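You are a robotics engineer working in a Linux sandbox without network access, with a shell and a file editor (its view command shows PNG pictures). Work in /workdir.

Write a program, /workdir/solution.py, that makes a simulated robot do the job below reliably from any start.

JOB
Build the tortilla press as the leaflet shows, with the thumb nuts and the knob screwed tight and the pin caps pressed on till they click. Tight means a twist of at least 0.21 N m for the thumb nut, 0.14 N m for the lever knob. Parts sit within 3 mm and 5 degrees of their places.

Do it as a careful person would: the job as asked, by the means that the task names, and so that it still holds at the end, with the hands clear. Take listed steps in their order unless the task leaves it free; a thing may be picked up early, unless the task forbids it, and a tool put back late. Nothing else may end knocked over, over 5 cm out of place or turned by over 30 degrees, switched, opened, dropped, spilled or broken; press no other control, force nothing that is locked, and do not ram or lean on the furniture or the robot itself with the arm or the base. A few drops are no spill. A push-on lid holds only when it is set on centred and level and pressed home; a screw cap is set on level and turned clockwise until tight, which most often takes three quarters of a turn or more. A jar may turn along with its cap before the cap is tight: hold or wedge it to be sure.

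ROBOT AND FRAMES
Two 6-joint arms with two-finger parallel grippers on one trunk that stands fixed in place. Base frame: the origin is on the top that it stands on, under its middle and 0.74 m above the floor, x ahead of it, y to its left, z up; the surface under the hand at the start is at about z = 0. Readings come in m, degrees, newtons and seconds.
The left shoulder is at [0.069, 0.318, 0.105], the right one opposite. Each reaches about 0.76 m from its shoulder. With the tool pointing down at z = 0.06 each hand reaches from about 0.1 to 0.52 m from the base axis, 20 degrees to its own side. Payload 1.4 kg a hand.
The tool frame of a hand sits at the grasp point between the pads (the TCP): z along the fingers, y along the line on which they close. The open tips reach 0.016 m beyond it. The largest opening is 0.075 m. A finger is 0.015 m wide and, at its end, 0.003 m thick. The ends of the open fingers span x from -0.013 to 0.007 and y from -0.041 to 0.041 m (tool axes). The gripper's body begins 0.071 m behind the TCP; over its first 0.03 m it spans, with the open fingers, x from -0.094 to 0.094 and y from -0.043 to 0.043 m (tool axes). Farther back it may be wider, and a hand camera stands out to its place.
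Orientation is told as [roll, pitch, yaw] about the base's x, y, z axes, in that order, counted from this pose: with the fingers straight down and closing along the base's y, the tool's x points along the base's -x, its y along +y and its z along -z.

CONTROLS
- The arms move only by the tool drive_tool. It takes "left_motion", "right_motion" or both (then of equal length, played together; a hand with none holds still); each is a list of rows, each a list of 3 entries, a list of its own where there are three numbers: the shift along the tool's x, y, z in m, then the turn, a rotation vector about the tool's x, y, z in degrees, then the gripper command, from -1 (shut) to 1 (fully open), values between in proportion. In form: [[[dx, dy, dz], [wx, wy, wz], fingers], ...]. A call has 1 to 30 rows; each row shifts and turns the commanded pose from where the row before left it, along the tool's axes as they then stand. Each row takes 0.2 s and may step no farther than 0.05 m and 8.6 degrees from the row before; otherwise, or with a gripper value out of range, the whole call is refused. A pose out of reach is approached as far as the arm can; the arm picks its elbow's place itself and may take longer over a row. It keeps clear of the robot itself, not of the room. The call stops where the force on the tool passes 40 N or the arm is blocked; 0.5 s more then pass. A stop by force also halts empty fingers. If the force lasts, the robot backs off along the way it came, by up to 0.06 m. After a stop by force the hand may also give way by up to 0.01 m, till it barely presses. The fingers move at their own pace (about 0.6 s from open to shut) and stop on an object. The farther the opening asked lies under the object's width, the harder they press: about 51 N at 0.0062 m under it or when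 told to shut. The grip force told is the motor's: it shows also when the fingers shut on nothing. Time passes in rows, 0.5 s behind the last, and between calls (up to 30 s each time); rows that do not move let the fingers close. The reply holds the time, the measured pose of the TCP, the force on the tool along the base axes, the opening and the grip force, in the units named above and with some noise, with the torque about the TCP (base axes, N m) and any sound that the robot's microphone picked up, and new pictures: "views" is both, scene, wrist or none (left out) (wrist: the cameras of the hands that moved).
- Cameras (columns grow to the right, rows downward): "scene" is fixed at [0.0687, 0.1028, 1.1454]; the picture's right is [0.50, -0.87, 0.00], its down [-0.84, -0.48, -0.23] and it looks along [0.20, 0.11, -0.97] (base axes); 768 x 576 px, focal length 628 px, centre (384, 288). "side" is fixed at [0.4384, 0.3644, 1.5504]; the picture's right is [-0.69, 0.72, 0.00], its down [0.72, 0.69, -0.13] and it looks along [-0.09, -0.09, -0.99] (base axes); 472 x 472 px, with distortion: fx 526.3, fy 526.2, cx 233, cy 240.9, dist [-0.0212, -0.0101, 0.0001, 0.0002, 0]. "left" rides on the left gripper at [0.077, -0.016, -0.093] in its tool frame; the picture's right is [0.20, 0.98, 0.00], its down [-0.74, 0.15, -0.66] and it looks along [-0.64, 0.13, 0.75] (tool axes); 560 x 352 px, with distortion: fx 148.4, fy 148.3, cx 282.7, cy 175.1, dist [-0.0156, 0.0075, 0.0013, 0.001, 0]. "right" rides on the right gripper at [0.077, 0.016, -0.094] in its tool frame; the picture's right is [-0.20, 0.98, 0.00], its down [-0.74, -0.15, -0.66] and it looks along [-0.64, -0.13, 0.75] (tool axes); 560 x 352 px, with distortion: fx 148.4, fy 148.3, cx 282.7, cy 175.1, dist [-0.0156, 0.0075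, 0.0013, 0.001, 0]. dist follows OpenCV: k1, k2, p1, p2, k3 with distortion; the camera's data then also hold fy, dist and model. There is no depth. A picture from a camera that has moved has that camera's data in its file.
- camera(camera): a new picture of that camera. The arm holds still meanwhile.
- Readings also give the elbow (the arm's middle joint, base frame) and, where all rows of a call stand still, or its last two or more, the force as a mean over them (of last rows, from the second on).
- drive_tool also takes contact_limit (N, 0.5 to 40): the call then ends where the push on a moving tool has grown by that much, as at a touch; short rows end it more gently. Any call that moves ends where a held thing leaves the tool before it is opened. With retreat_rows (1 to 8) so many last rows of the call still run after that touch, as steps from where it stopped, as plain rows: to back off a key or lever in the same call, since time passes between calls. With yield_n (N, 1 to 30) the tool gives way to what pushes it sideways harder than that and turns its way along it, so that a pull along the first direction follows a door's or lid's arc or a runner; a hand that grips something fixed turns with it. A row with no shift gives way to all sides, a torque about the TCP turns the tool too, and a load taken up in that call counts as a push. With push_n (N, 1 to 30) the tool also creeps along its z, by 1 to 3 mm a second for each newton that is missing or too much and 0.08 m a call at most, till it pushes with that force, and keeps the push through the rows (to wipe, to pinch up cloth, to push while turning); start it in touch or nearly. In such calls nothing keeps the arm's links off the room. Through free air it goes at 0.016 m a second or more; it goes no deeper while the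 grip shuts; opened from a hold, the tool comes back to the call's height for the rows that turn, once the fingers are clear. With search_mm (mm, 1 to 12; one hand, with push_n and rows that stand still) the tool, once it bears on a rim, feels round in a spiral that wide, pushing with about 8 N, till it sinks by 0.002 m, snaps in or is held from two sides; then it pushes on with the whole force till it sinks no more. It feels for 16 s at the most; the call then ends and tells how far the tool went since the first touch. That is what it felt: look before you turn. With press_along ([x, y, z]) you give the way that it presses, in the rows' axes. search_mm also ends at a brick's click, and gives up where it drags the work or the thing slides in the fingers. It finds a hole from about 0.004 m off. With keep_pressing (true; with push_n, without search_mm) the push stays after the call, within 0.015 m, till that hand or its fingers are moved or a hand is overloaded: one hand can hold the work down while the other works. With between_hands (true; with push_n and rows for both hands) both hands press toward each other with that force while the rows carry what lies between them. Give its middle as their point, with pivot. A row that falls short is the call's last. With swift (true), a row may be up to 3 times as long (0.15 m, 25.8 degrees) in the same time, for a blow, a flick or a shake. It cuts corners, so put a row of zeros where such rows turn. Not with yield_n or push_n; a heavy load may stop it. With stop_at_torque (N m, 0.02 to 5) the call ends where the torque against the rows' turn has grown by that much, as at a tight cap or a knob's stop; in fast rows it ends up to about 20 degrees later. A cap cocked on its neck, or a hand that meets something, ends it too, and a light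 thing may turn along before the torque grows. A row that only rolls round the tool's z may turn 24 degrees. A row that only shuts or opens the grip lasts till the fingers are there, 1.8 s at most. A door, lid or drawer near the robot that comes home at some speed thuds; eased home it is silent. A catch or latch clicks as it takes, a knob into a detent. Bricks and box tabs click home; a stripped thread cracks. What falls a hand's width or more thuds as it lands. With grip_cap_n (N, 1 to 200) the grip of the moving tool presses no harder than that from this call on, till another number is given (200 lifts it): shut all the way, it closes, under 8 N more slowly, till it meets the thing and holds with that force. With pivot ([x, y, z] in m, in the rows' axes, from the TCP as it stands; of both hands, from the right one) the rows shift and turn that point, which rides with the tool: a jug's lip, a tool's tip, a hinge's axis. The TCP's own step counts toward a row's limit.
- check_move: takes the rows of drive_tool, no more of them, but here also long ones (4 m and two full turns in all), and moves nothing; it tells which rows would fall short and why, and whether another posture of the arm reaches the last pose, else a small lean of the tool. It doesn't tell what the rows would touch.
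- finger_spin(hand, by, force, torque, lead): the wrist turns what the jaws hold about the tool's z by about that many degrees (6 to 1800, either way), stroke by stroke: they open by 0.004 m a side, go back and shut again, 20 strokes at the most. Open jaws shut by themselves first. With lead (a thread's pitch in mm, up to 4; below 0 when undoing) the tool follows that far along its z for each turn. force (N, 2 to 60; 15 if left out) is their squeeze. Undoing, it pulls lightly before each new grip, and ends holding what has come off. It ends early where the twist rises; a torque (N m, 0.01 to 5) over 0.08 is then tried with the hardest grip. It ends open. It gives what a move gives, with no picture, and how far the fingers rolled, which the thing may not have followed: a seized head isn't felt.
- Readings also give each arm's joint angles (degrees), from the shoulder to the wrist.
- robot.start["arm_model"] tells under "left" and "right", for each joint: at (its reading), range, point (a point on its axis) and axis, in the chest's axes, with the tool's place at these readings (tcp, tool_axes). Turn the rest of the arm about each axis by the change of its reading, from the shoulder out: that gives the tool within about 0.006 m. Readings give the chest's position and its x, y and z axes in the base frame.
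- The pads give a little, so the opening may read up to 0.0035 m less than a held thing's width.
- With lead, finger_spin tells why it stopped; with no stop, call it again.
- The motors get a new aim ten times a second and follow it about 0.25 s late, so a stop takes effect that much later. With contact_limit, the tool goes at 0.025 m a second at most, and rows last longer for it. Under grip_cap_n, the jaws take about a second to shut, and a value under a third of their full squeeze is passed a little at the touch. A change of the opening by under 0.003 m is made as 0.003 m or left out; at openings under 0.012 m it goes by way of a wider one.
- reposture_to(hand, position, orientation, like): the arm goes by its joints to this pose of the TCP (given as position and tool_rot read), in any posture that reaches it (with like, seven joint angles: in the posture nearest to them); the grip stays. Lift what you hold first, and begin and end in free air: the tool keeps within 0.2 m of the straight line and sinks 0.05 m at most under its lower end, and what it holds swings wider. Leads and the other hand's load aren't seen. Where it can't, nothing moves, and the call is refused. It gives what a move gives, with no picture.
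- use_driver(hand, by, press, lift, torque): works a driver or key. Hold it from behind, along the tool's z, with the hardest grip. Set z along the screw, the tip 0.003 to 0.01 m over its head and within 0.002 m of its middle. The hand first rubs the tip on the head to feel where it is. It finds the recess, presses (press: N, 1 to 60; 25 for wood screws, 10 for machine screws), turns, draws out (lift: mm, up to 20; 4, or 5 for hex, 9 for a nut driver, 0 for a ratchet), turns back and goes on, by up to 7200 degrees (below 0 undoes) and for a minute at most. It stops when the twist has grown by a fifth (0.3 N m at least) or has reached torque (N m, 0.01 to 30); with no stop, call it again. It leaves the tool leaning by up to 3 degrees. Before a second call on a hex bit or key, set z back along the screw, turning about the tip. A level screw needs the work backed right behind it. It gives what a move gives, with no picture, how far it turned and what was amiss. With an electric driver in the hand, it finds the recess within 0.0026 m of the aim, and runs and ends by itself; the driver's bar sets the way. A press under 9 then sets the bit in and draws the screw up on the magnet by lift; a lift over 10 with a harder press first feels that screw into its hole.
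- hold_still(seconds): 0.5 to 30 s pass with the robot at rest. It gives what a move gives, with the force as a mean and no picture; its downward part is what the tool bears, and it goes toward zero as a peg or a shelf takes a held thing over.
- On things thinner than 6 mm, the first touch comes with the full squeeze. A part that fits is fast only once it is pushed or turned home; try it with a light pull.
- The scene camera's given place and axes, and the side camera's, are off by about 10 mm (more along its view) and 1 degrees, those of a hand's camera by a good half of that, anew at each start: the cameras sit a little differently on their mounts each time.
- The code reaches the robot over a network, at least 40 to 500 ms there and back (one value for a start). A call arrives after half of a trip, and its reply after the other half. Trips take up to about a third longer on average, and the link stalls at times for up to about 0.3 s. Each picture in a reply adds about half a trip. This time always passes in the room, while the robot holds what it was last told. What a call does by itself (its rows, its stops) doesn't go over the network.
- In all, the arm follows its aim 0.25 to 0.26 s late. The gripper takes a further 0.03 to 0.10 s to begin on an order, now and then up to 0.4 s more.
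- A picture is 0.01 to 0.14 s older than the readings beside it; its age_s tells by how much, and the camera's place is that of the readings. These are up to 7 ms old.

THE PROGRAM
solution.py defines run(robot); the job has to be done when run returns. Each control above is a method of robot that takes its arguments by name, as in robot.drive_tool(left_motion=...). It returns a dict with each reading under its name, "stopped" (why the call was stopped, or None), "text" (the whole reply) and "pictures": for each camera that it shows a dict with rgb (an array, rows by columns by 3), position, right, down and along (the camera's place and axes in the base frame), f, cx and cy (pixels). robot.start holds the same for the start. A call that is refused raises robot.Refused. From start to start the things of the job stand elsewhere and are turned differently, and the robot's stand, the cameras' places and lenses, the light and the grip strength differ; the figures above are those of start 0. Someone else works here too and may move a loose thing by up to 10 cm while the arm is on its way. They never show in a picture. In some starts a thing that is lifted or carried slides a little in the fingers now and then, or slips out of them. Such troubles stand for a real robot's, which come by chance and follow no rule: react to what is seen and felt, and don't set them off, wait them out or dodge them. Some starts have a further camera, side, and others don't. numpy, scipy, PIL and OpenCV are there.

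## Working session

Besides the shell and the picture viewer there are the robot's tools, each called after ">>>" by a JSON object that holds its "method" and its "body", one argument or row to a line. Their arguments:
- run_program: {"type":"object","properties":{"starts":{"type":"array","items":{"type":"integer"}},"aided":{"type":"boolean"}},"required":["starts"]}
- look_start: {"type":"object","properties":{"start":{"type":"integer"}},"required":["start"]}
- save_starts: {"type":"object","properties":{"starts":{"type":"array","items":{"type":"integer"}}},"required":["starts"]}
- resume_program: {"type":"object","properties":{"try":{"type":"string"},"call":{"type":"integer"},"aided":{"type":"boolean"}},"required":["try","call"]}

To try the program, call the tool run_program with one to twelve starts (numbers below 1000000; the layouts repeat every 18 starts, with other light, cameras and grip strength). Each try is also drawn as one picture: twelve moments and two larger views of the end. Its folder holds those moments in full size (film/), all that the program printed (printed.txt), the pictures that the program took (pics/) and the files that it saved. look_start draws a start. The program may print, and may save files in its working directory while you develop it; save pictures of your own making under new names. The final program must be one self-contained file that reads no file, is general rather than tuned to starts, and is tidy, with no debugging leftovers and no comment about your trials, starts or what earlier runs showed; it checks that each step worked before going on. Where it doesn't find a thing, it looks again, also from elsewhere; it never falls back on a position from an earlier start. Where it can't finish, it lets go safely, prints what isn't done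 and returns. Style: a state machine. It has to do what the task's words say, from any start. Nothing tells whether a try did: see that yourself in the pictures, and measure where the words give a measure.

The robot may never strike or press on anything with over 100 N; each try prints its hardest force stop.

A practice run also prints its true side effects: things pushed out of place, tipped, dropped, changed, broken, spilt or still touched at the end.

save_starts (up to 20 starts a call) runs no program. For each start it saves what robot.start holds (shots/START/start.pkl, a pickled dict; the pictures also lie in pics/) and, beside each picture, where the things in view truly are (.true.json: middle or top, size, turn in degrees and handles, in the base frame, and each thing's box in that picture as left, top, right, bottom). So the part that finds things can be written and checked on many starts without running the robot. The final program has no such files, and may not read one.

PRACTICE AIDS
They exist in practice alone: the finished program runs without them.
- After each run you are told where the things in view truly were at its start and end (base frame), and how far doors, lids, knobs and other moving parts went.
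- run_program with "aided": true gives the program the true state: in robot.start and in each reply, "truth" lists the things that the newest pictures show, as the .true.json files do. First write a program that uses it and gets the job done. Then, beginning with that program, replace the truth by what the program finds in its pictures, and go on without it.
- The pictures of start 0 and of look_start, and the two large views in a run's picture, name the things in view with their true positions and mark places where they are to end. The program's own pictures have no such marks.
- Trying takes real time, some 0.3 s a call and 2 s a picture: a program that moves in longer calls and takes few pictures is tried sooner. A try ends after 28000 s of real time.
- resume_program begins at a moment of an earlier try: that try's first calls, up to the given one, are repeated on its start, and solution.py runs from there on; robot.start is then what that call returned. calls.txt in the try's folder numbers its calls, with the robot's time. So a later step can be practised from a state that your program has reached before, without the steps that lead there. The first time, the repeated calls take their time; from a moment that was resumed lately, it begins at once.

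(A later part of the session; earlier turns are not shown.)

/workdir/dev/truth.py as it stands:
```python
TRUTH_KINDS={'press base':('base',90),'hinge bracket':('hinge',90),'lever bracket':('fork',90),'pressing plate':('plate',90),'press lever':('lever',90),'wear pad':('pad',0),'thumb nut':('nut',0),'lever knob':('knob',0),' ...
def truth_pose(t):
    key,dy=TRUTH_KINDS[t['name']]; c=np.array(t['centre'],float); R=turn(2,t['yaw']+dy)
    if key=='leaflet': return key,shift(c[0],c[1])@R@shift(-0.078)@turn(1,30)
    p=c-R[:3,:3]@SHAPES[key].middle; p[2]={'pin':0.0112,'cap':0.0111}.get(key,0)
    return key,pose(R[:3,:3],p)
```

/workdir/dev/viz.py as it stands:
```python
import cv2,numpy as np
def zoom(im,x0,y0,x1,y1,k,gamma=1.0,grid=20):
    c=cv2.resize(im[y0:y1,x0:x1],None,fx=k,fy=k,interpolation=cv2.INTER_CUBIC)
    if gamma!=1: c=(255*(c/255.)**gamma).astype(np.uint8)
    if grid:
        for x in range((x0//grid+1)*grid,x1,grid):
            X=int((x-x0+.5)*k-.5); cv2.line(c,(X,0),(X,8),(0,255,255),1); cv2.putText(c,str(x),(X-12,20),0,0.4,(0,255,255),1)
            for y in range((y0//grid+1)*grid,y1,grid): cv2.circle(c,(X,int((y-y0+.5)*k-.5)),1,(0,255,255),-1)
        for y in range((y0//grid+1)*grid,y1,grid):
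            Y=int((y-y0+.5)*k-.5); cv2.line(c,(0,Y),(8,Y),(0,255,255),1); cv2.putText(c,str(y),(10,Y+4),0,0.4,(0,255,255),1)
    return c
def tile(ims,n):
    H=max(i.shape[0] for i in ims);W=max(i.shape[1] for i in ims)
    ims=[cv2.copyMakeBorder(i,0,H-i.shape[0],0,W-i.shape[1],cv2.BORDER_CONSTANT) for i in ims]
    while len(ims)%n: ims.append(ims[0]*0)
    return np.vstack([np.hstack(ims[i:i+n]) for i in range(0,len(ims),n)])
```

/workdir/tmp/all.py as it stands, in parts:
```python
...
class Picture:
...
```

View /workdir/tmp/a.png

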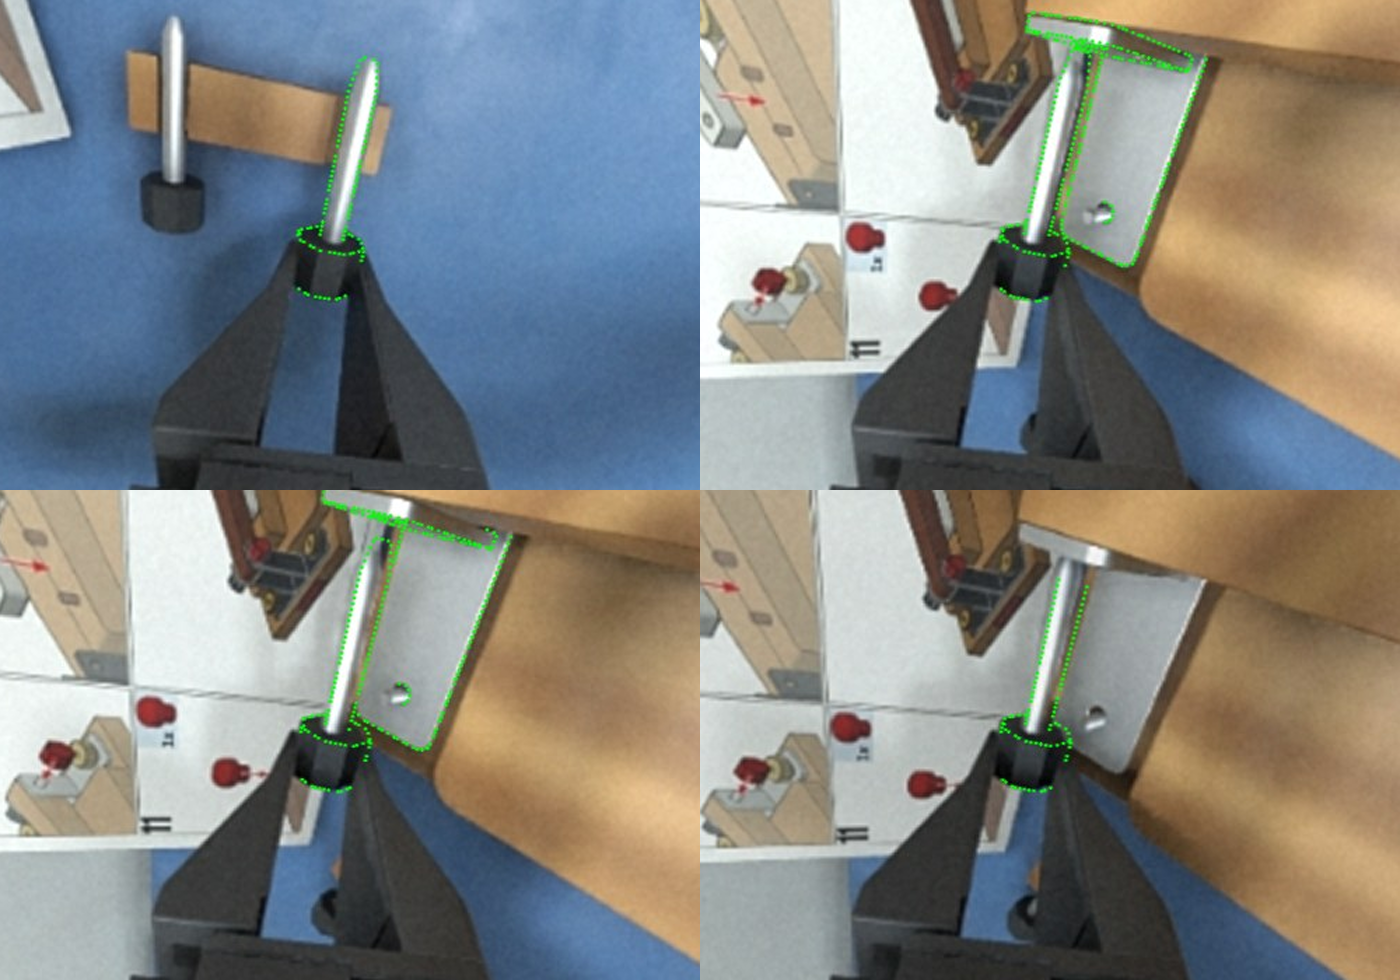

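```bash
cd /workdir; for s in 1 4 6 13; do echo == $s; grep -a "MOVED\|SHORT" runs/033_start$s/log.txt | sed 's/ [0-9]*s\]/]/; s/  */ /g; s/ sd .*//; s/\[ /[/g' | awk '{ if ($2=="SHORT") printf "%s SHORT %.1f\n",$1,$3; else print}' | cut -c1-110; done; cat src/s03_vision.py
```

```text
== 1
[52] see fork MOVED 0.26/388 0.36/374 0.36/370 d [-0.4 -0. -3.9 -0. 0.2 0. ]
[66] SHORT -0.2
[92] SHORT 0.1
[107] see plate MOVED 0.10/573 0.10/576 0.49/624 d [9.2 0.3 -40. 0.8 -0.2 0. ]
[171] SHORT 0.2
[180] see pin MOVED 0.13/104 0.40/127 0.40/127 d [2.5 0.2 -0. 0. 0. 2. ]
[189] see pin MOVED 0.20/146 0.32/143 0.38/127 d [-0.3 1.4 -1.8 5. -0.1 -0.7]
[193] see pin MOVED 0.26/142 0.38/139 0.39/138 d [-0.4 1.9 -2.5 4. 0.1 -0.3]
[203] SHORT 50.1
[205] see pin MOVED 0.32/138 0.33/144 0.40/148 d [-1.4 -3.9 6.6 -4.8 0.5 -1. ]
[225] SHORT 0.4
[254] see cap MOVED 0.12/88 0.33/89 0.34/87 d [-0.1 1.6 -1.8 -0.3 -0. 0. ]
[265] SHORT 0.1
== 4
[60] see base MOVED 0.41/545 0.43/532 0.43/534 d [2.7 -0.8 -0.2 0. 0. -0.1]
[67] see base MOVED 0.43/552 0.45/549 0.45/554 d [1.6 2.4 -0.3 0. 0. 0.5]
[67] SHORT 14.6
[74] SHORT 14.6
[83] SHORT 15.0
[115] SHORT -0.2
[159] SHORT -0.2
[185] see plate MOVED 0.12/641 0.53/500 0.53/499 d [3.8 0.2 -1.3 0.3 -6.4 -0.2]
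[185] SHORT 16.3
[203] SHORT 0.9
[221] see pin MOVED 0.34/142 0.47/150 0.51/144 d [-0.8 -2.3 4.8 -2.8 0.1 -1. ]
[234] SHORT 46.3
[249] SHORT 46.7
[267] SHORT 46.3
== 6
[65] SHORT 0.4
[98] SHORT 0.4
[134] SHORT 0.0
[151] see base MOVED 0.40/1374 0.44/1415 0.44/1415 d [-1. 1.6 0.5 0.1 0.1 0.8]
[166] SHORT 40.3
[177] SHORT -1.4
[215] SHORT -0.0
[253] SHORT 0.5
[305] SHORT 0.1
[338] SHORT 47.4
[340] see base MOVED 0.44/1104 0.45/1090 0.46/1091 d [2.1 3.1 -0.1 0. 0. 0.2]
[357] SHORT -1.6
[396] SHORT 0.9
[434] SHORT -0.1
== 13
[52] SHORT -0.0
[87] SHORT 0.5
[112] see plate MOVED 0.12/690 0.50/690 0.50/690 d [4.5 0.1 -1.3 0.1 -7.2 -0.1]
[112] SHORT 15.3
[119] see plate MOVED 0.12/693 0.50/663 0.50/663 d [4.4 -0. -1.5 -0.1 -7.6 -0. ]
[119] SHORT 15.8
[149] see plate MOVED 0.09/826 0.50/684 0.50/684 d [4.3 0. -1.2 -0. -7. -0.4]
[149] SHORT 15.5
[156] SHORT -0.1
[187] SHORT 0.4
[220] SHORT 0.9
[256] SHORT 0.1
[281] see lever MOVED 0.21/220 0.43/207 0.42/207 d [-1.9 -0. 0.9 0.1 9.3 0.1]
[281] SHORT 7.0
[288] SHORT 0.1
[314] SHORT 0.4
[346] SHORT 0.4
[387] SHORT 3.7
[397] SHORT -0.4
# ---------------------------------------------------------------------------------------------
# Pictures, and fitting a shape's edges to one
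# ---------------------------------------------------------------------------------------------

PIXEL_CENTRE = np.array([-0.35, -0.31])
OPPONENT_COLOURS = np.array([[0.33, 0.34, 0.33], [0.7, 0, -0.7], [-0.4, 0.8, -0.4]], np.float32)
FIT_ROUNDS = ((6, (3, 2)), (4, (1.5, 1, 1)), (2.5, (0.8, 0.7)))
Fit = namedtuple("Fit", "offset information pull score size")


def ramp(values, low, high):
    return np.clip((values - low) / (high - low), 0, 1)


class Picture:
    def __init__(self, data):
        self.rgb = data["rgb"]
        self.size = np.array(self.rgb.shape[1::-1])
        self.focal = np.array([data["f"], data.get("fy", data["f"])])
        self.centre = np.array([data["cx"], data["cy"]]) + PIXEL_CENTRE
        self.distortion = np.array(data.get("dist", np.zeros(5)), float)
        axes = np.array([data["right"], data["down"], data["along"]]).T
        self.stated_pose = pose(Rotation.from_matrix(axes).as_matrix(), data["position"])
        self.colours = cv2.GaussianBlur(self.rgb.astype(np.float32) @ OPPONENT_COLOURS.T, (0, 0), 0.6)
        self.maps = {}

    def project(self, points):
        """The pixels of points given in the camera's frame."""
        depth = np.maximum(points[..., 2], 1e-3)
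        x, y = (np.clip(points[..., i] / depth, -2.6, 2.6) for i in (0, 1))
        k1, k2, p1, p2, k3 = self.distortion.tolist()
        r2 = x * x + y * y
        scale = 1 + r2 * (k1 + r2 * (k2 + r2 * k3)) + 2 * p1 * y + 2 * p2 * x
        return np.stack([x * scale + p2 * r2, y * scale + p1 * r2], -1) * self.focal + self.centre

    def rays(self, pixels):
        ideal = (np.asarray(pixels, float) - self.centre) / self.focal
        rays = np.c_[ideal, np.ones(len(ideal))]
        for _ in range(5):
            rays[:, :2] += (pixels - self.project(rays)) / self.focal * 0.8
        return rays

    def shows(self, points, pixels, border=3):
        inside = (pixels > border) & (pixels < self.size - 1 - border)
        return inside[..., 0] & inside[..., 1] & (points[..., 2] > 0.02)

    def cells(self, points):
        """The rows and columns in which points of the camera's frame show; zero if they don't."""
        pixels = self.project(points)
        cells = np.rint(pixels).astype(int) * self.shows(points, pixels, 1)[..., None]
        return cells[..., 1], cells[..., 0]

    @cached_property
    def paints(self):
        """For the table and each finish of the parts, how well each pixel matches it (0 to 1)."""
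        r, g, b = np.moveaxis(cv2.GaussianBlur(self.rgb.astype(np.float32), (0, 0), 0.8), 2, 0)
        light = r + g + b + 30
        blue, red = (b - r) / light, (r - g) / light
        bluish = (blue > 0.1) & (light > 200)
        if bluish.mean() > 0.03:
            blue -= np.clip(np.median(blue[bluish]) - 0.165, -0.04, 0.05)
        weights = ramp(blue, 0.05, 0.08) * ramp(light, 150, 220)
        table_blue, table_light = ((cv2.blur(value * weights, (61, 61)) + 0.02 * usual)
                                   / (cv2.blur(weights, (61, 61)) + 0.02)
                                   for value, usual in ((blue, 0.165), (light, 350)))
        shade = light / table_light
        table = ramp(blue / table_blue, 0.4, 0.7) * ramp(shade, 0.3, 0.45) * ramp(shade, 1.6, 1.35)
        warm = ramp(blue, -0.04, -0.1)
        grey = (1 - table) * (1 - warm)
        detail = cv2.blur(np.abs(light - cv2.blur(light, (7, 7))), (15, 15)) / cv2.blur(light, (15, 15))
        return {"table": table, "red": ramp(red, 0.12, 0.2), "wood": warm * ramp(red, 0.28, 0.2),
                "dark": np.maximum(grey * ramp(shade, 1.1, 0.85), (1 - warm) * ramp(shade, 0.6, 0.45)),
                "light": grey * ramp(shade, 0.7, 1),
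                "print": cv2.erode(ramp(detail, 0.006, 0.014), np.ones((9, 9))) * (1 - table),
                "brass": np.maximum(warm * ramp(red, 0.22, 0.13), ramp(shade, 1.3, 1.6))}

    def across(self, points, tangents):
        """Unit normals, in the picture, of edges through points."""
        along = unit(self.project(points + tangents * 1e-4) - self.project(points))
        return np.stack([-along[..., 1], along[..., 0]], -1)

    def motion(self, points, normals):
        """How far each edge point moves along its normal for a twist in the camera's frame."""
        pixels = self.project(points)
        pull = np.stack([((self.project(points + axis * 1e-5) - pixels) * normals).sum(1) / 1e-5
                         for axis in (X, Y, Z)], 1)
        return np.c_[pull, np.cross(points, pull)]

    def outline(self, shape, T, hidden, gap=1.5):
        """The samples of a shape at T that can be seen, about gap pixels apart, with weights."""
        eye = inv(T)[:3, 3]
        chosen = shape.facing(eye)
        points = apply(T, shape.points[chosen])
        pixels = self.project(points)
        ahead = self.project(points + shape.tangents[chosen] @ T[:3, :3].T * 1e-4)
        spans = norm(ahead - pixels) * shape.lengths[chosen] / 1e-4 * self.shows(points, pixels)
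        keep = np.diff(np.floor(np.r_[0, np.cumsum(spans)] / gap)) > 0
        keep[keep] = ~shape.hides(eye, shape.points[chosen[keep]])
        keep[keep] = ~hidden(points[keep])
        return chosen[keep], np.clip(spans[keep] / gap, 1, 2)

    def edge_peaks(self, pixels, normals, is_line, reach):
        """Offsets and strengths of the four clearest edges on each normal."""
        steps = np.arange(-reach - 1.5, reach + 1.51, 0.5)
        middle = pixels[:, None] + normals[:, None] * steps[:, None]
        aside = np.c_[normals[:, 1], -normals[:, 0]][:, None]
        a, b, c = (cv2.remap(self.colours, (middle + k * aside).astype(np.float32), None,
                             cv2.INTER_CUBIC, borderMode=cv2.BORDER_REPLICATE) for k in (-1, 0, 1))
        profile = (a + b + c) / 3
        step = norm(profile[:, 4:] - profile[:, :-4]) / 2 + norm(profile[:, 3:-1] - profile[:, 1:-3])
        dip = 2 * (profile[:, 4:, 0] + profile[:, :-4, 0] - 2 * profile[:, 2:-2, 0])
        response = np.where(is_line[:, None], dip, step)
        before, here, after = response[:, :-2], response[:, 1:-1], response[:, 2:]
        strength = np.maximum(here - 1.5 * norm(c - a)[:, 3:-3] - 4, 0) * (here > before) * (here >= after)
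        bend = np.maximum(2 * here - before - after, 1e-6)
        offsets = steps[3:-3] + np.clip(0.25 * (after - before) / bend, -0.5, 0.5)
        best = np.argsort(-strength, axis=1)[:, :4]
        return np.take_along_axis(offsets, best, 1), np.take_along_axis(strength, best, 1)

    def edge_maps(self, blur):
        """For eight directions, how near each pixel is to an edge running that way."""
        if blur not in self.maps:
            gx, gy = (cv2.Sobel(self.colours, cv2.CV_32F, *d) / 8 for d in ((1, 0), (0, 1)))
            xx, xy, yy = (cv2.GaussianBlur((a * b).sum(2), (0, 0), 0.8)
                          for a, b in ((gx, gx), (gx, gy), (gy, gy)))
            width = 2 * (blur // 2) + 1
            maps = []
            for angle in np.arange(8) * np.pi / 4:
                power = (xx - yy) * float(np.cos(angle)) + 2 * xy * float(np.sin(angle)) - 0.4 * (xx + yy)
                edge = np.maximum(np.sqrt(np.maximum(power, 0) / 0.6) - 1.5, 0)
                edge /= edge + 6
                near = cv2.GaussianBlur(cv2.dilate(edge, np.ones((width, width))), (0, 0), blur * 0.6)
                maps.append(near - 0.7 * cv2.blur(edge, (6 * width + 1, 6 * width + 1)))
            self.maps[blur] = np.array(maps)
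        return self.maps[blur]

    def rough_scores(self, points, tangents, poses, blur):
        """How well edge points meet the picture's edges under each of many poses."""
        maps, scores = self.edge_maps(blur), []
        for some in np.array_split(poses, 1 + len(poses) * len(points) // 40000):
            placed = apply(some, points)
            pixels = self.project(placed)
            along = self.project(placed + tangents @ np.swapaxes(some[:, :3, :3], 1, 2) * 1e-4) - pixels
            direction = np.rint(np.arctan2(along[..., 0], -along[..., 1]) / np.pi * 8).astype(int) % 8
            shown = self.shows(placed, pixels, 1)
            cells = np.rint(pixels).astype(int) * shown[..., None]
            scores.append((maps[direction, cells[..., 1], cells[..., 0]] * shown).mean(1))
        return np.concatenate(scores)


def match_edges(offsets, strengths, expected, sigma):
    """For each point, the miss to its likeliest edge and how good that match is."""
    misses = offsets - expected[:, None]
    quality = strengths / (strengths + 20) * np.exp(-0.5 * (misses / sigma) ** 2)
    best = quality.argmax(1)[:, None]
    return np.take_along_axis(misses, best, 1)[:, 0], np.take_along_axis(quality, best, 1)[:, 0]


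def refine(picture, shape, T, prior, hidden, offset):
    """Pulls the shape, at T @ twist(offset) in the camera's frame, onto the picture's edges."""
    stiffness = np.linalg.inv(prior)
    for reach, sigmas in FIT_ROUNDS:
        U = T @ twist(offset)
        chosen, weights = picture.outline(shape, U, hidden)
        if len(chosen) < 8:
            return None
        points = apply(U, shape.rounded(chosen, inv(U)[:3, 3]))
        pixels = picture.project(points)
        normals = picture.across(points, shape.tangents[chosen] @ U[:3, :3].T)
        motion = picture.motion(points, normals) @ adjoint(U)
        motion[:, :3] = motion[:, :3] @ twist(offset)[:3, :3].T
        pairs = cKDTree(pixels).query_pairs(3.0, output_type="ndarray")
        a, b = pairs.T
        beside = np.abs(((pixels[a] - pixels[b]) * normals[a]).sum(1)) > 0.5
        crowded = np.unique(pairs[beside & (np.abs((normals[a] * normals[b]).sum(1)) > 0.92)])
        weights[crowded] *= 0.2
        peaks = picture.edge_peaks(pixels, normals, shape.kinds[chosen] == LINE, reach)
        step = np.zeros(6)
        for sigma in np.repeat(sigmas, 2):
            misses, quality = match_edges(*peaks, motion @ step, sigma)
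            trust = weights * quality / max(sigma, 1) ** 2 / (1 + weights.sum() / 600)
            information = motion.T @ (motion * trust[:, None])
            step += np.linalg.solve(information + stiffness,
                                    motion.T @ (trust * misses) - stiffness @ (offset + step))
        offset = offset + step
    quality = match_edges(*peaks, motion @ step, 0.8)[1]
    return Fit(offset, information, (information + stiffness) @ offset,
               weights @ quality / weights.sum(), weights.sum())


def first_guesses(picture, shape, T, prior, hidden):
    """Offsets to refine from: where the prior is wide, the best of a grid laid over it."""
    chosen = picture.outline(shape, T, hidden, gap=3)[0]
    if len(chosen) < 5:
        return []
    chosen = chosen[::1 + len(chosen) // 90]
    points = apply(T, shape.points[chosen])
    motion = picture.motion(points, picture.across(points, shape.tangents[chosen] @ T[:3, :3].T))
    root = np.linalg.cholesky(prior)
    _, pixels, axes = np.linalg.svd(motion @ adjoint(T) @ root / np.sqrt(len(chosen)), False)
    if pixels[0] < 1.5:
        return [np.zeros(6)]
    for blur in (2, 3, 4, 6, 8, 12):
        counts = np.floor(3.2 * pixels / blur / 0.9).astype(int)
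        if np.prod(2 * counts + 1) < 9000:
            break
    trials = grid(*(np.arange(-n, n + 1) * 0.9 * blur / max(p, 1e-3) for n, p in zip(counts, pixels)))
    trials = trials[norm(trials) < 3.8]
    offsets = trials @ axes @ root.T
    scores = picture.rough_scores(shape.points[chosen], shape.tangents[chosen], T @ twist(offsets), blur)
    scores -= 0.003 * norm(trials) ** 2
    guesses = []
    while len(guesses) < 3 and scores.max() > -1:
        best = scores.argmax()
        guesses.append(offsets[best])
        scores[norm((trials - trials[best]) * pixels) < 2 * blur] = -9
    return guesses


def fit_shape(picture, shape, T, prior, hidden):
    """The best fit of a shape near T, or None where too little of it is in view."""
    guesses = first_guesses(picture, shape, T, prior, hidden)
    fits = [refine(picture, shape, T, prior, hidden, guess) for guess in guesses]
    return max(filter(None, fits), default=None,
               key=lambda fit: fit.score - 0.004 * fit.offset @ np.linalg.solve(prior, fit.offset))
```

```bash
cd /workdir; ls runs/033_start4/pics | sed -n '1,3p;100,104p'; ls runs/033_start4/pics | wc -l; cat dev/lib.py | head -60
```

```text
000_left.json
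000_left.png
000_right.json
147_left.png
150_scene.json
150_scene.png
152_left.json
152_left.png
192
import os,pickle,json,sys,time,glob
os.environ['OMP_NUM_THREADS']='1'
exec(compile(''.join(open(f).read() for f in sorted(glob.glob('/workdir/src/s*.py'))),'/workdir/tmp/all.py','exec'))
open('/workdir/tmp/all.py','w').write(''.join(open(f).read() for f in sorted(glob.glob('/workdir/src/s*.py'))))
from viz import *
np.set_printoptions(precision=4,suppress=True,linewidth=170)
exec(open('/workdir/dev/truth.py').read())
def load_start(s): return pickle.load(open(f'/workdir/shots/{s}/start.pkl','rb'))
def load_truth(s):
    T={}
    for f in sorted(glob.glob(f'/workdir/shots/{s}/pics/*.true.json')):
        for t in json.load(open(f))['things']: T[t['name'],tuple(t['centre'])]=t
    return [truth_pose(t) for t in T.values()]
```

```bash
cd /workdir; cat > dev/t_pin.py <<'EOF'
exec(open('/workdir/dev/lib.py').read())
def load_view(run,n):
    v=pickle.load(open(f'/workdir/runs/{run}/view{n:04d}.pkl','rb'))
    f=glob.glob(f'/workdir/runs/{run}/pics/{n:03d}_{v["camera"]}.png')
    d=dict(v['data']); d['rgb']=cv2.imread(f[0])[...,::-1].copy()
    return v,Picture(d)
if __name__=='__main__':
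    tiles=[]
    for run,n in [('033_start4',219),('033_start4',221),('033_start1',189),('033_start1',193),('033_start1',205),('033_start6',151),('033_start6',320),('033_start13',173)]:
        while not os.path.exists(f'/workdir/runs/{run}/view{n:04d}.pkl'): n+=1
        v,p=load_view(run,n)
        tiles.append(cv2.resize(p.rgb[70:185,255:325],None,fx=5,fy=5,interpolation=cv2.INTER_CUBIC))
    cv2.imwrite('/workdir/tmp/a.png',np.vstack([np.hstack(tiles[:4]),np.hstack(tiles[4:])])[...,::-1])
EOF
cd dev; python3 t_pin.py
```

```text
Traceback (most recent call last):
  File "/workdir/dev/t_pin.py", line 11, in <module>
    v,p=load_view(run,n)
        ~~~~~~~~~^^^^^^^
  File "/workdir/dev/t_pin.py", line 5, in load_view
    d=dict(v['data']); d['rgb']=cv2.imread(f[0])[...,::-1].copy()
                                           ~^^^
IndexError: list index out of range
```

View /workdir/tmp/a.png

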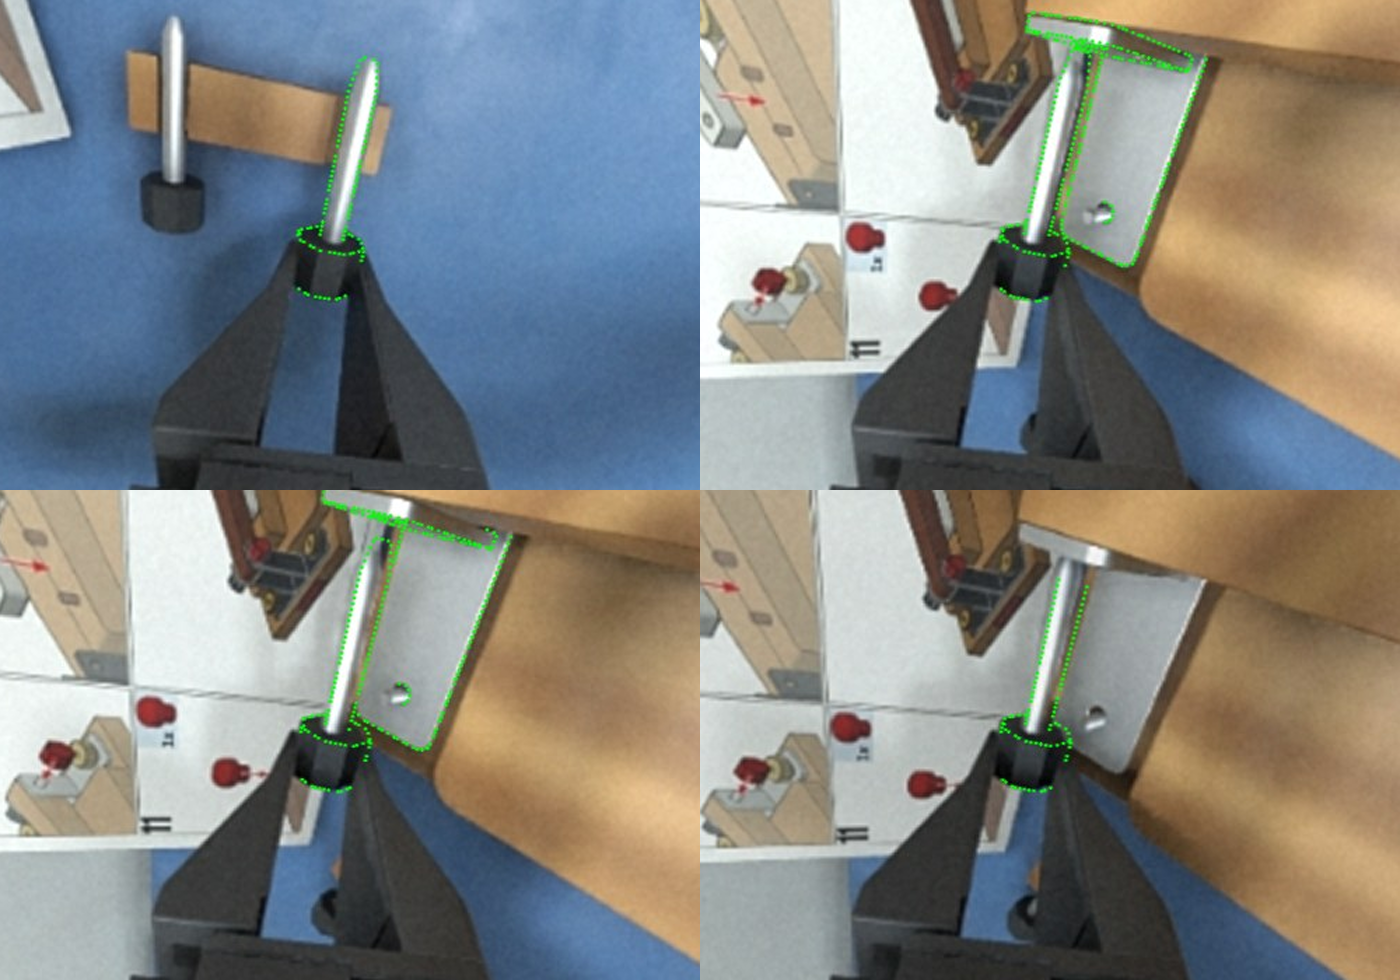

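```bash
cd /workdir; ls runs/033_start4/pics | grep png | tr '\n' ' ' | cut -c1-400; echo; ls runs/033_start4/ | grep view | tr '\n' ' ' | cut -c1-300; echo; ls runs/033_start4/ | grep -c view; ls runs/033_start4/pics | grep -c png; sed -n '1,4p' runs/033_start4/calls.txt | cut -c1-150; grep -n "camera" runs/033_start4/calls.txt | sed -n '60,64p' | cut -c1-100
```

```text
000_left.png 000_right.png 000_scene.png 000_side.png 001_left.png 002_right.png 003_scene.png 004_side.png 009_left.png 013_right.png 014_scene.png 015_side.png 019_left.png 024_left.png 029_right.png 033_left.png 036_left.png 038_left.png 041_left.png 046_right.png 048_right.png 051_right.png 053_right.png 055_scene.png 061_left.png 063_left.png 073_left.png 075_left.png 080_left.png 084_left.pn

view0001.pkl view0002.pkl view0003.pkl view0004.pkl view0007.pkl view0010.pkl view0011.pkl view0012.pkl view0015.pkl view0018.pkl view0021.pkl view0024.pkl view0026.pkl view0028.pkl view0030.pkl view0033.pkl view0035.pkl view0037.pkl view0039.pkl view0041.pkl view0045.pkl view0047.pkl view0054.pkl v

92
96
1 0.1 s camera
2 0.5 s camera
3 0.9 s camera
4 7.4 s camera
159:159 354.4 s camera
162:162 358.9 s camera
164:164 360.6 s camera
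166:166 366.9 s camera
168:168 370.9 s camera
```

```bash
cd /workdir; python3 - <<'EOF'
s=open('dev/t_pin.py').read()
s=s.replace("""    f=glob.glob(f'/workdir/runs/{run}/pics/{n:03d}_{v["camera"]}.png')
""","""    k=sorted(glob.glob(f'/workdir/runs/{run}/view*.pkl')).index(f'/workdir/runs/{run}/view{n:04d}.pkl')
    f=sorted((f for f in glob.glob(f'/workdir/runs/{run}/pics/*.png') if '/000_' not in f),key=lambda f:int(os.path.basename(f).split('_')[0]))[k:]
""")
open('dev/t_pin.py','w').write(s)
EOF
cd dev; python3 t_pin.py
```

```text
(no output)
```

View /workdir/tmp/a.png

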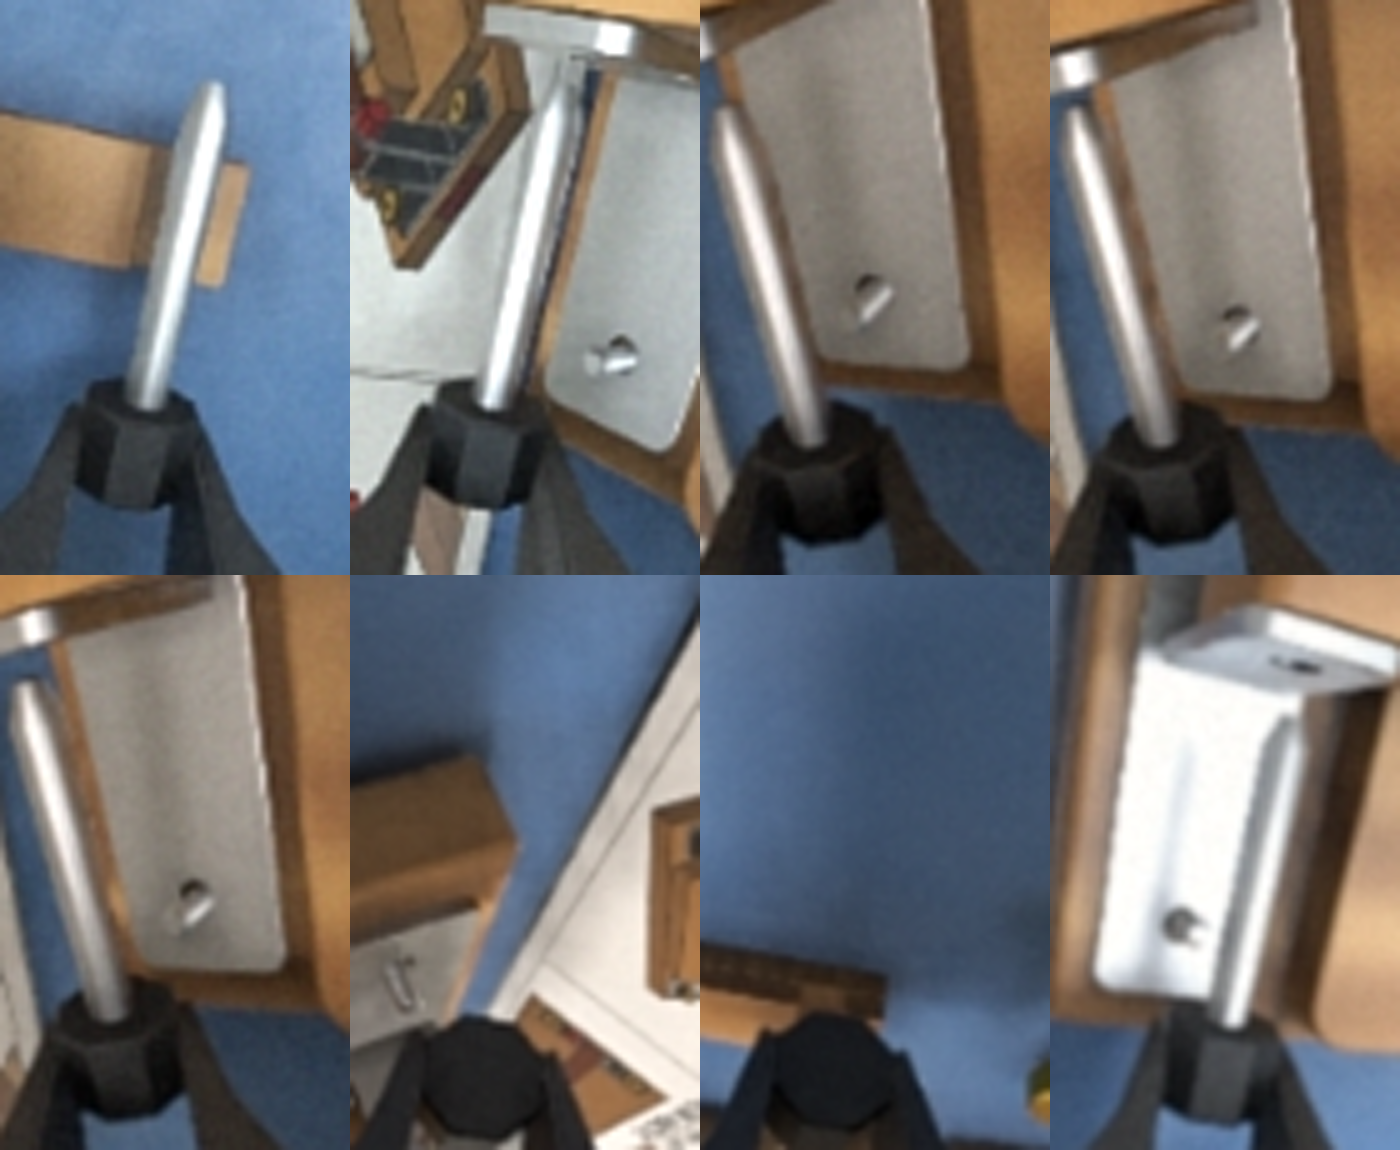

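```bash
cd /workdir; sed -n '1,75p' src/s09_search.py; echo ...; sed -n '/    def view/,$p' src/s09_search.py
```

```text
# ---------------------------------------------------------------------------------------------
# Finding the parts
# ---------------------------------------------------------------------------------------------

# A sighting counts when its likeness in colour plus twice its edge score reaches the bar.
Guise = namedtuple("Guise", "count paint lying yaws bar")
GUISES = {
    "base": Guise(1, "wood", shift(), range(-90, 90, 10), 2.0),
    "plate": Guise(1, "wood", shift(), range(0, 360, 10), 1.85),
    "leaflet": Guise(1, "print", turn(1, 30), range(-42, 43, 7), 1.9),
    "lever": Guise(1, "wood", shift(), range(0, 180, 5), 1.85),
    "hinge": Guise(1, "light", shift(), range(0, 180, 9), 1.85),
    "fork": Guise(1, "dark", shift(), range(0, 180, 9), 1.7),
    "rest": Guise(1, "wood", shift(), range(0, 180, 10), 1.6),
    "pad": Guise(1, "light", shift(), range(0, 180, 15), 2.0),
    "knob": Guise(1, "red", shift(), range(0, 360, 360), 1.9),
    "nut": Guise(4, "brass", shift(), range(0, 360, 360), 1.8),
    "pin": Guise(2, "dark", at(z=11.2), range(0, 360, 12), 1.35),
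    "cap": Guise(2, "red", at(z=11.1), range(-60, 90, 60), 1.4),
}
RIVALS = (("base", "plate"), ("leaflet",), ("lever", "hinge", "fork", "rest", "pad"), ("knob", "nut", "pin", "cap"))
GROOVES = [end @ at(x, 29) for end in TWICE for x in (-30, 30)]
TWO_ENDED, PROVEN = ("base", "plate", "lever", "cap"), 4.0
RING, MATCH = 32, 0.5
SWIVEL = np.eye(6)[0]
OVERLOOK, DRAWN_UP = np.array([0, 0, -5, 85, 0, 0]), np.array([0, -22, -8, 78, 0, 0])
TOUR = ((0, 90), (45, -100), (-40, 0), (15, 0), (-55, 100), (0, -100), (60, 90), (-55, -100))


@cache
def probes(kind):
    """Points inside a part as it lies, and two rings round it: on the table and at its top."""
    shape, lying = SHAPES[kind], GUISES[kind].lying
    points = np.random.default_rng(0).uniform(shape.low, shape.high, (4000, 3))
    inner = np.any([(points @ normals.T < offsets - 1 * MM).all(1) for normals, offsets, *_ in shape.solids], 0)
    body = apply(lying, shape.points)
    hull = cv2.convexHull(body[:, :2].astype(np.float32), clockwise=False)[:, 0]
    sides = np.roll(hull, -1, 0) - hull
    ends = np.cumsum(norm(sides))
    stations = np.linspace(0, ends[-1], RING, endpoint=False)
    i = np.searchsorted(ends, stations)
    along = unit(sides[i])
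    rim = hull[i] + sides[i] - along * (ends[i] - stations)[:, None]
    rim += along[:, ::-1] * (1, -1) * (0.005 + 0.04 * shape.radius)
    return np.vstack([ring(rim, 0), ring(rim, body[:, 2].max()), apply(lying, points[inner][:48])])


@cache
def marks(kind):
    """The edges of a part that would lie elsewhere if it were turned end for end."""
    shape = copy.copy(SHAPES[kind])
    odd = cKDTree(apply(TWICE[1], shape.points)).query(shape.points)[0] > 2 * MM
    shape.samples = [np.vstack(shape.samples)[odd]]
    return shape.done()


def marks_proof(picture, kind, T, hidden):
    """How much better a part's marks meet the picture's edges at T than turned end for end."""
    fits = [refine(picture, marks(kind), U, spread(0.3, 0.1), hidden, np.zeros(6)) for U in T @ TWICE]
    return sum(sign * (fit.score - 0.22) * fit.size for sign, fit in zip((1, -1), fits) if fit)


def mouth_proof(picture, kind, T, hidden):
    """Whether a cap's end that faces the camera has a hole in it, or none, as it should at T."""
    facing = unit(inv(T)[:3, 3])[1]
    face = np.vstack([disc(radius, corners=16) for radius in (6.8, 8, 1.2, 2.5, 3.8)])
    points = apply(T, ring(face, np.sign(facing) * CAP_HALF, "y") * MM)
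    if abs(facing) < 0.5 or norm(T[:3, 3]) > 0.3 or hidden(points).any() or not picture.cells(points)[0].all():
        return 0.0
    values, plane = picture.rgb[picture.cells(points)][:, 0], np.c_[face, np.ones(len(face))]
    misses = values - plane @ np.linalg.lstsq(plane[:32], values[:32], rcond=None)[0]
    rim, middle = (np.sqrt(np.mean(some ** 2)) for some in (misses[:32], misses[32:]))
    return np.sign(facing) * np.clip(6 * (middle / (rim + 0.5) - 1.9), -5, 5) * (rim < 5)


...
    def view(self, arm, thing, avoid=()):
        """Brings a hand's camera near a thing, away from the places to avoid; tells whether it could."""
        yaw, lean, back, aside = grid(np.arange(0, 360, 20), (20, 0, -20, -40), (0, 0.03, 0.07), (0.03, 0, -0.04)).T
        poses = shift(*thing.centre) @ turn(2, yaw) @ turn(1, lean) @ DOWN
        poses = poses @ twist(np.outer(aside, np.r_[X, 0, 0, 0]) - np.outer(back + 0.07 + thing.shape.radius / 2, np.r_[Z, 0, 0, 0]))
        qs, eyes = arm.solve(poses), (poses @ arm.camera.local)[:, :3, 3]
        sights = unit(eyes - thing.centre)
        costs = norm(qs - arm.q) / 150 + back / 0.05 + np.abs(aside) / 0.06 + 3 * np.abs(sights[:, 2] - 0.8)
        if thing.kind == "cap":
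            costs -= 5 * np.abs(sights @ thing.pose[:3, 1])
        for eye in avoid:
            costs += 3 * ramp(norm(eyes - eye), 0.15, 0)
        good, space = np.flatnonzero(arm.slack(qs) > 4), self.space(arm, FULL_OPENING)
        good = good[np.minimum(space.clearance(qs[good]), space.zone_gap(qs[good])) > 0.025]
        if len(good):
            self.travel(arm, qs[good[costs[good].argmin()]], FULL_OPENING)
        return len(good) > 0

    def tour(self, wanted):
        """Looks over the table from ever more places, and ever less strictly, while wanted() holds."""
        for leniency in (0.0, 0.15, 0.3):
            for swivel, roll in TOUR:
                for name in self.fixed_cameras:
                    if wanted():
                        self.scan_with(name, leniency)
                for arm in self.arms:
                    q = OVERLOOK + arm.side * np.array([swivel, 0, 0, 0, 0, roll])
                    if wanted() and self.space(arm, FULL_OPENING).clearance(q[None])[0] > ROOMY:
                        self.travel(arm, q, FULL_OPENING)
                        self.scan_with(arm, leniency)

    def seek(self, kind, wanted):
        """Looks for the missing things of a kind where they were last, then all over the table."""
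        for thing in [thing for thing in self.missing if thing.kind == kind and thing.seen_close]:
            for arm in self.nearest_arms(thing):
                if wanted():
                    self.park(self.other(arm))
                    if self.view(arm, thing):
                        self.scan_with(arm)
        if wanted():
            for arm in self.arms:
                self.park(arm)
        self.tour(wanted)

    def inspect(self, thing, arms):
        """Looks at a thing from close by until it is measured and its ends are told apart."""
        eyes = []
        for arm in [arm for arm in arms for _ in range(2)]:
            if thing not in self.things or thing.seen_close and (thing.kind not in TWO_ENDED or thing.proof > PROVEN):
                return
            self.park(self.other(arm))
            if self.view(arm, thing, eyes):
                eyes.append(arm.camera.pose[:3, 3])
                self.scan_with(arm)

    def nearest_arms(self, thing):
        return sorted(self.arms, key=lambda arm: norm(arm.mount[:3, 3] - thing.centre))
```

```bash
cd /workdir; cat src/s01_math.py | sed -n '1,136p' | grep -v '^$'
```

```text
"""Builds the tortilla press with two arms.
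The parts are found in the pictures by fitting edge models of them. One Kalman filter holds the
places of the parts together with the errors of the arms and cameras. A planner picks hands, grips
and paths, and a state machine goes through the leaflet's steps, checking each one.
Lengths are in m and angles in degrees, but the part drawings are in mm and twists hold radians.
"""
import copy
import itertools
from collections import namedtuple
from contextlib import suppress
from functools import cache, cached_property
import cv2
import numpy as np
from scipy.sparse.csgraph import dijkstra
from scipy.spatial import cKDTree
from scipy.spatial.distance import cdist
from scipy.spatial.transform import Rotation
MM = 0.001
DEG = np.pi / 180
X, Y, Z = np.eye(3)
class Trouble(Exception):
    """A step did not go as planned."""
# ---------------------------------------------------------------------------------------------
# Poses
# ---------------------------------------------------------------------------------------------
def norm(v):
    return np.linalg.norm(v, axis=-1)
def unit(v):
    return v / np.maximum(norm(v), 1e-12)[..., None]
def grid(*axes):
    return np.stack(np.meshgrid(*axes, indexing="ij"), -1).reshape(-1, len(axes))
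def pose(R=None, p=(0, 0, 0)):
    T = np.eye(4)
    if R is not None:
        T[:3, :3] = R
    T[:3, 3] = p
    return T
def shift(x=0.0, y=0.0, z=0.0):
    return pose(None, (x, y, z))
def raised(T, height, way=Z):
    """A pose shifted along a way in its parent; each argument may be a stack."""
    shifts = np.asarray(height)[..., None] * way
    change = np.zeros(shifts.shape[:-1] + (4, 4))
    change[..., :3, 3] = shifts
    return T + change
def turn(axis, degrees):
    """Poses turned about axis number 0, 1 or 2; takes one angle or an array of them."""
    a = np.radians(degrees)
    i, j = (axis + 1) % 3, (axis + 2) % 3
    T = np.zeros(np.shape(a) + (4, 4))
    T[..., axis, axis] = T[..., 3, 3] = 1
    T[..., i, i] = T[..., j, j] = np.cos(a)
    T[..., j, i] = np.sin(a)
    T[..., i, j] = -T[..., j, i]
    return T
def inv(T):
    U = np.zeros_like(T)
    U[..., :3, :3] = np.swapaxes(T[..., :3, :3], -1, -2)
    U[..., :3, 3] = -(U[..., :3, :3] @ T[..., :3, 3:])[..., 0]
    U[..., 3, 3] = 1
    return U
def apply(T, points):
    """Moves a point or a list of points by a pose, or by each of a stack of poses."""
    points = np.asarray(points, float)
    origin = T[..., :3, 3] if points.ndim == 1 else T[..., None, :3, 3]
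    return points @ np.swapaxes(T[..., :3, :3], -1, -2) + origin
def twist(d):
    """The pose of a shift and a rotation vector; takes one or a stack."""
    d = np.asarray(d, float)
    if d.ndim == 1:
        return pose(cv2.Rodrigues(d[3:])[0], d[:3])
    T = np.tile(np.eye(4), (len(d), 1, 1))
    T[:, :3, :3] = Rotation.from_rotvec(d[:, 3:]).as_matrix()
    T[:, :3, 3] = d[:, :3]
    return T
def untwist(T):
    return np.r_[T[:3, 3], Rotation.from_matrix(T[:3, :3]).as_rotvec()]
def adjoint(T):
    R, (x, y, z) = T[:3, :3], T[:3, 3]
    A = np.zeros((6, 6))
    A[:3, :3] = A[3:, 3:] = R
    A[:3, 3:] = np.array([[0, -z, y], [z, 0, -x], [-y, x, 0]]) @ R
    return A
def between(A, B, shares):
    """Poses on the straight way from A to B."""
    return A @ twist(np.outer(shares, untwist(inv(A) @ B)))
def apart(A, B):
    """The distance and the angle between two poses."""
    d = untwist(inv(A) @ B)
    return norm(d[:3]), norm(d[3:]) / DEG
def heading(T):
    return np.degrees(np.arctan2(T[1, 0], T[0, 0]))
def spread(mm, degrees):
    """The covariance of a twist from its deviations, each one number or three."""
    return np.diag(np.r_[np.ones(3) * mm * MM, np.ones(3) * degrees * DEG] ** 2)
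```

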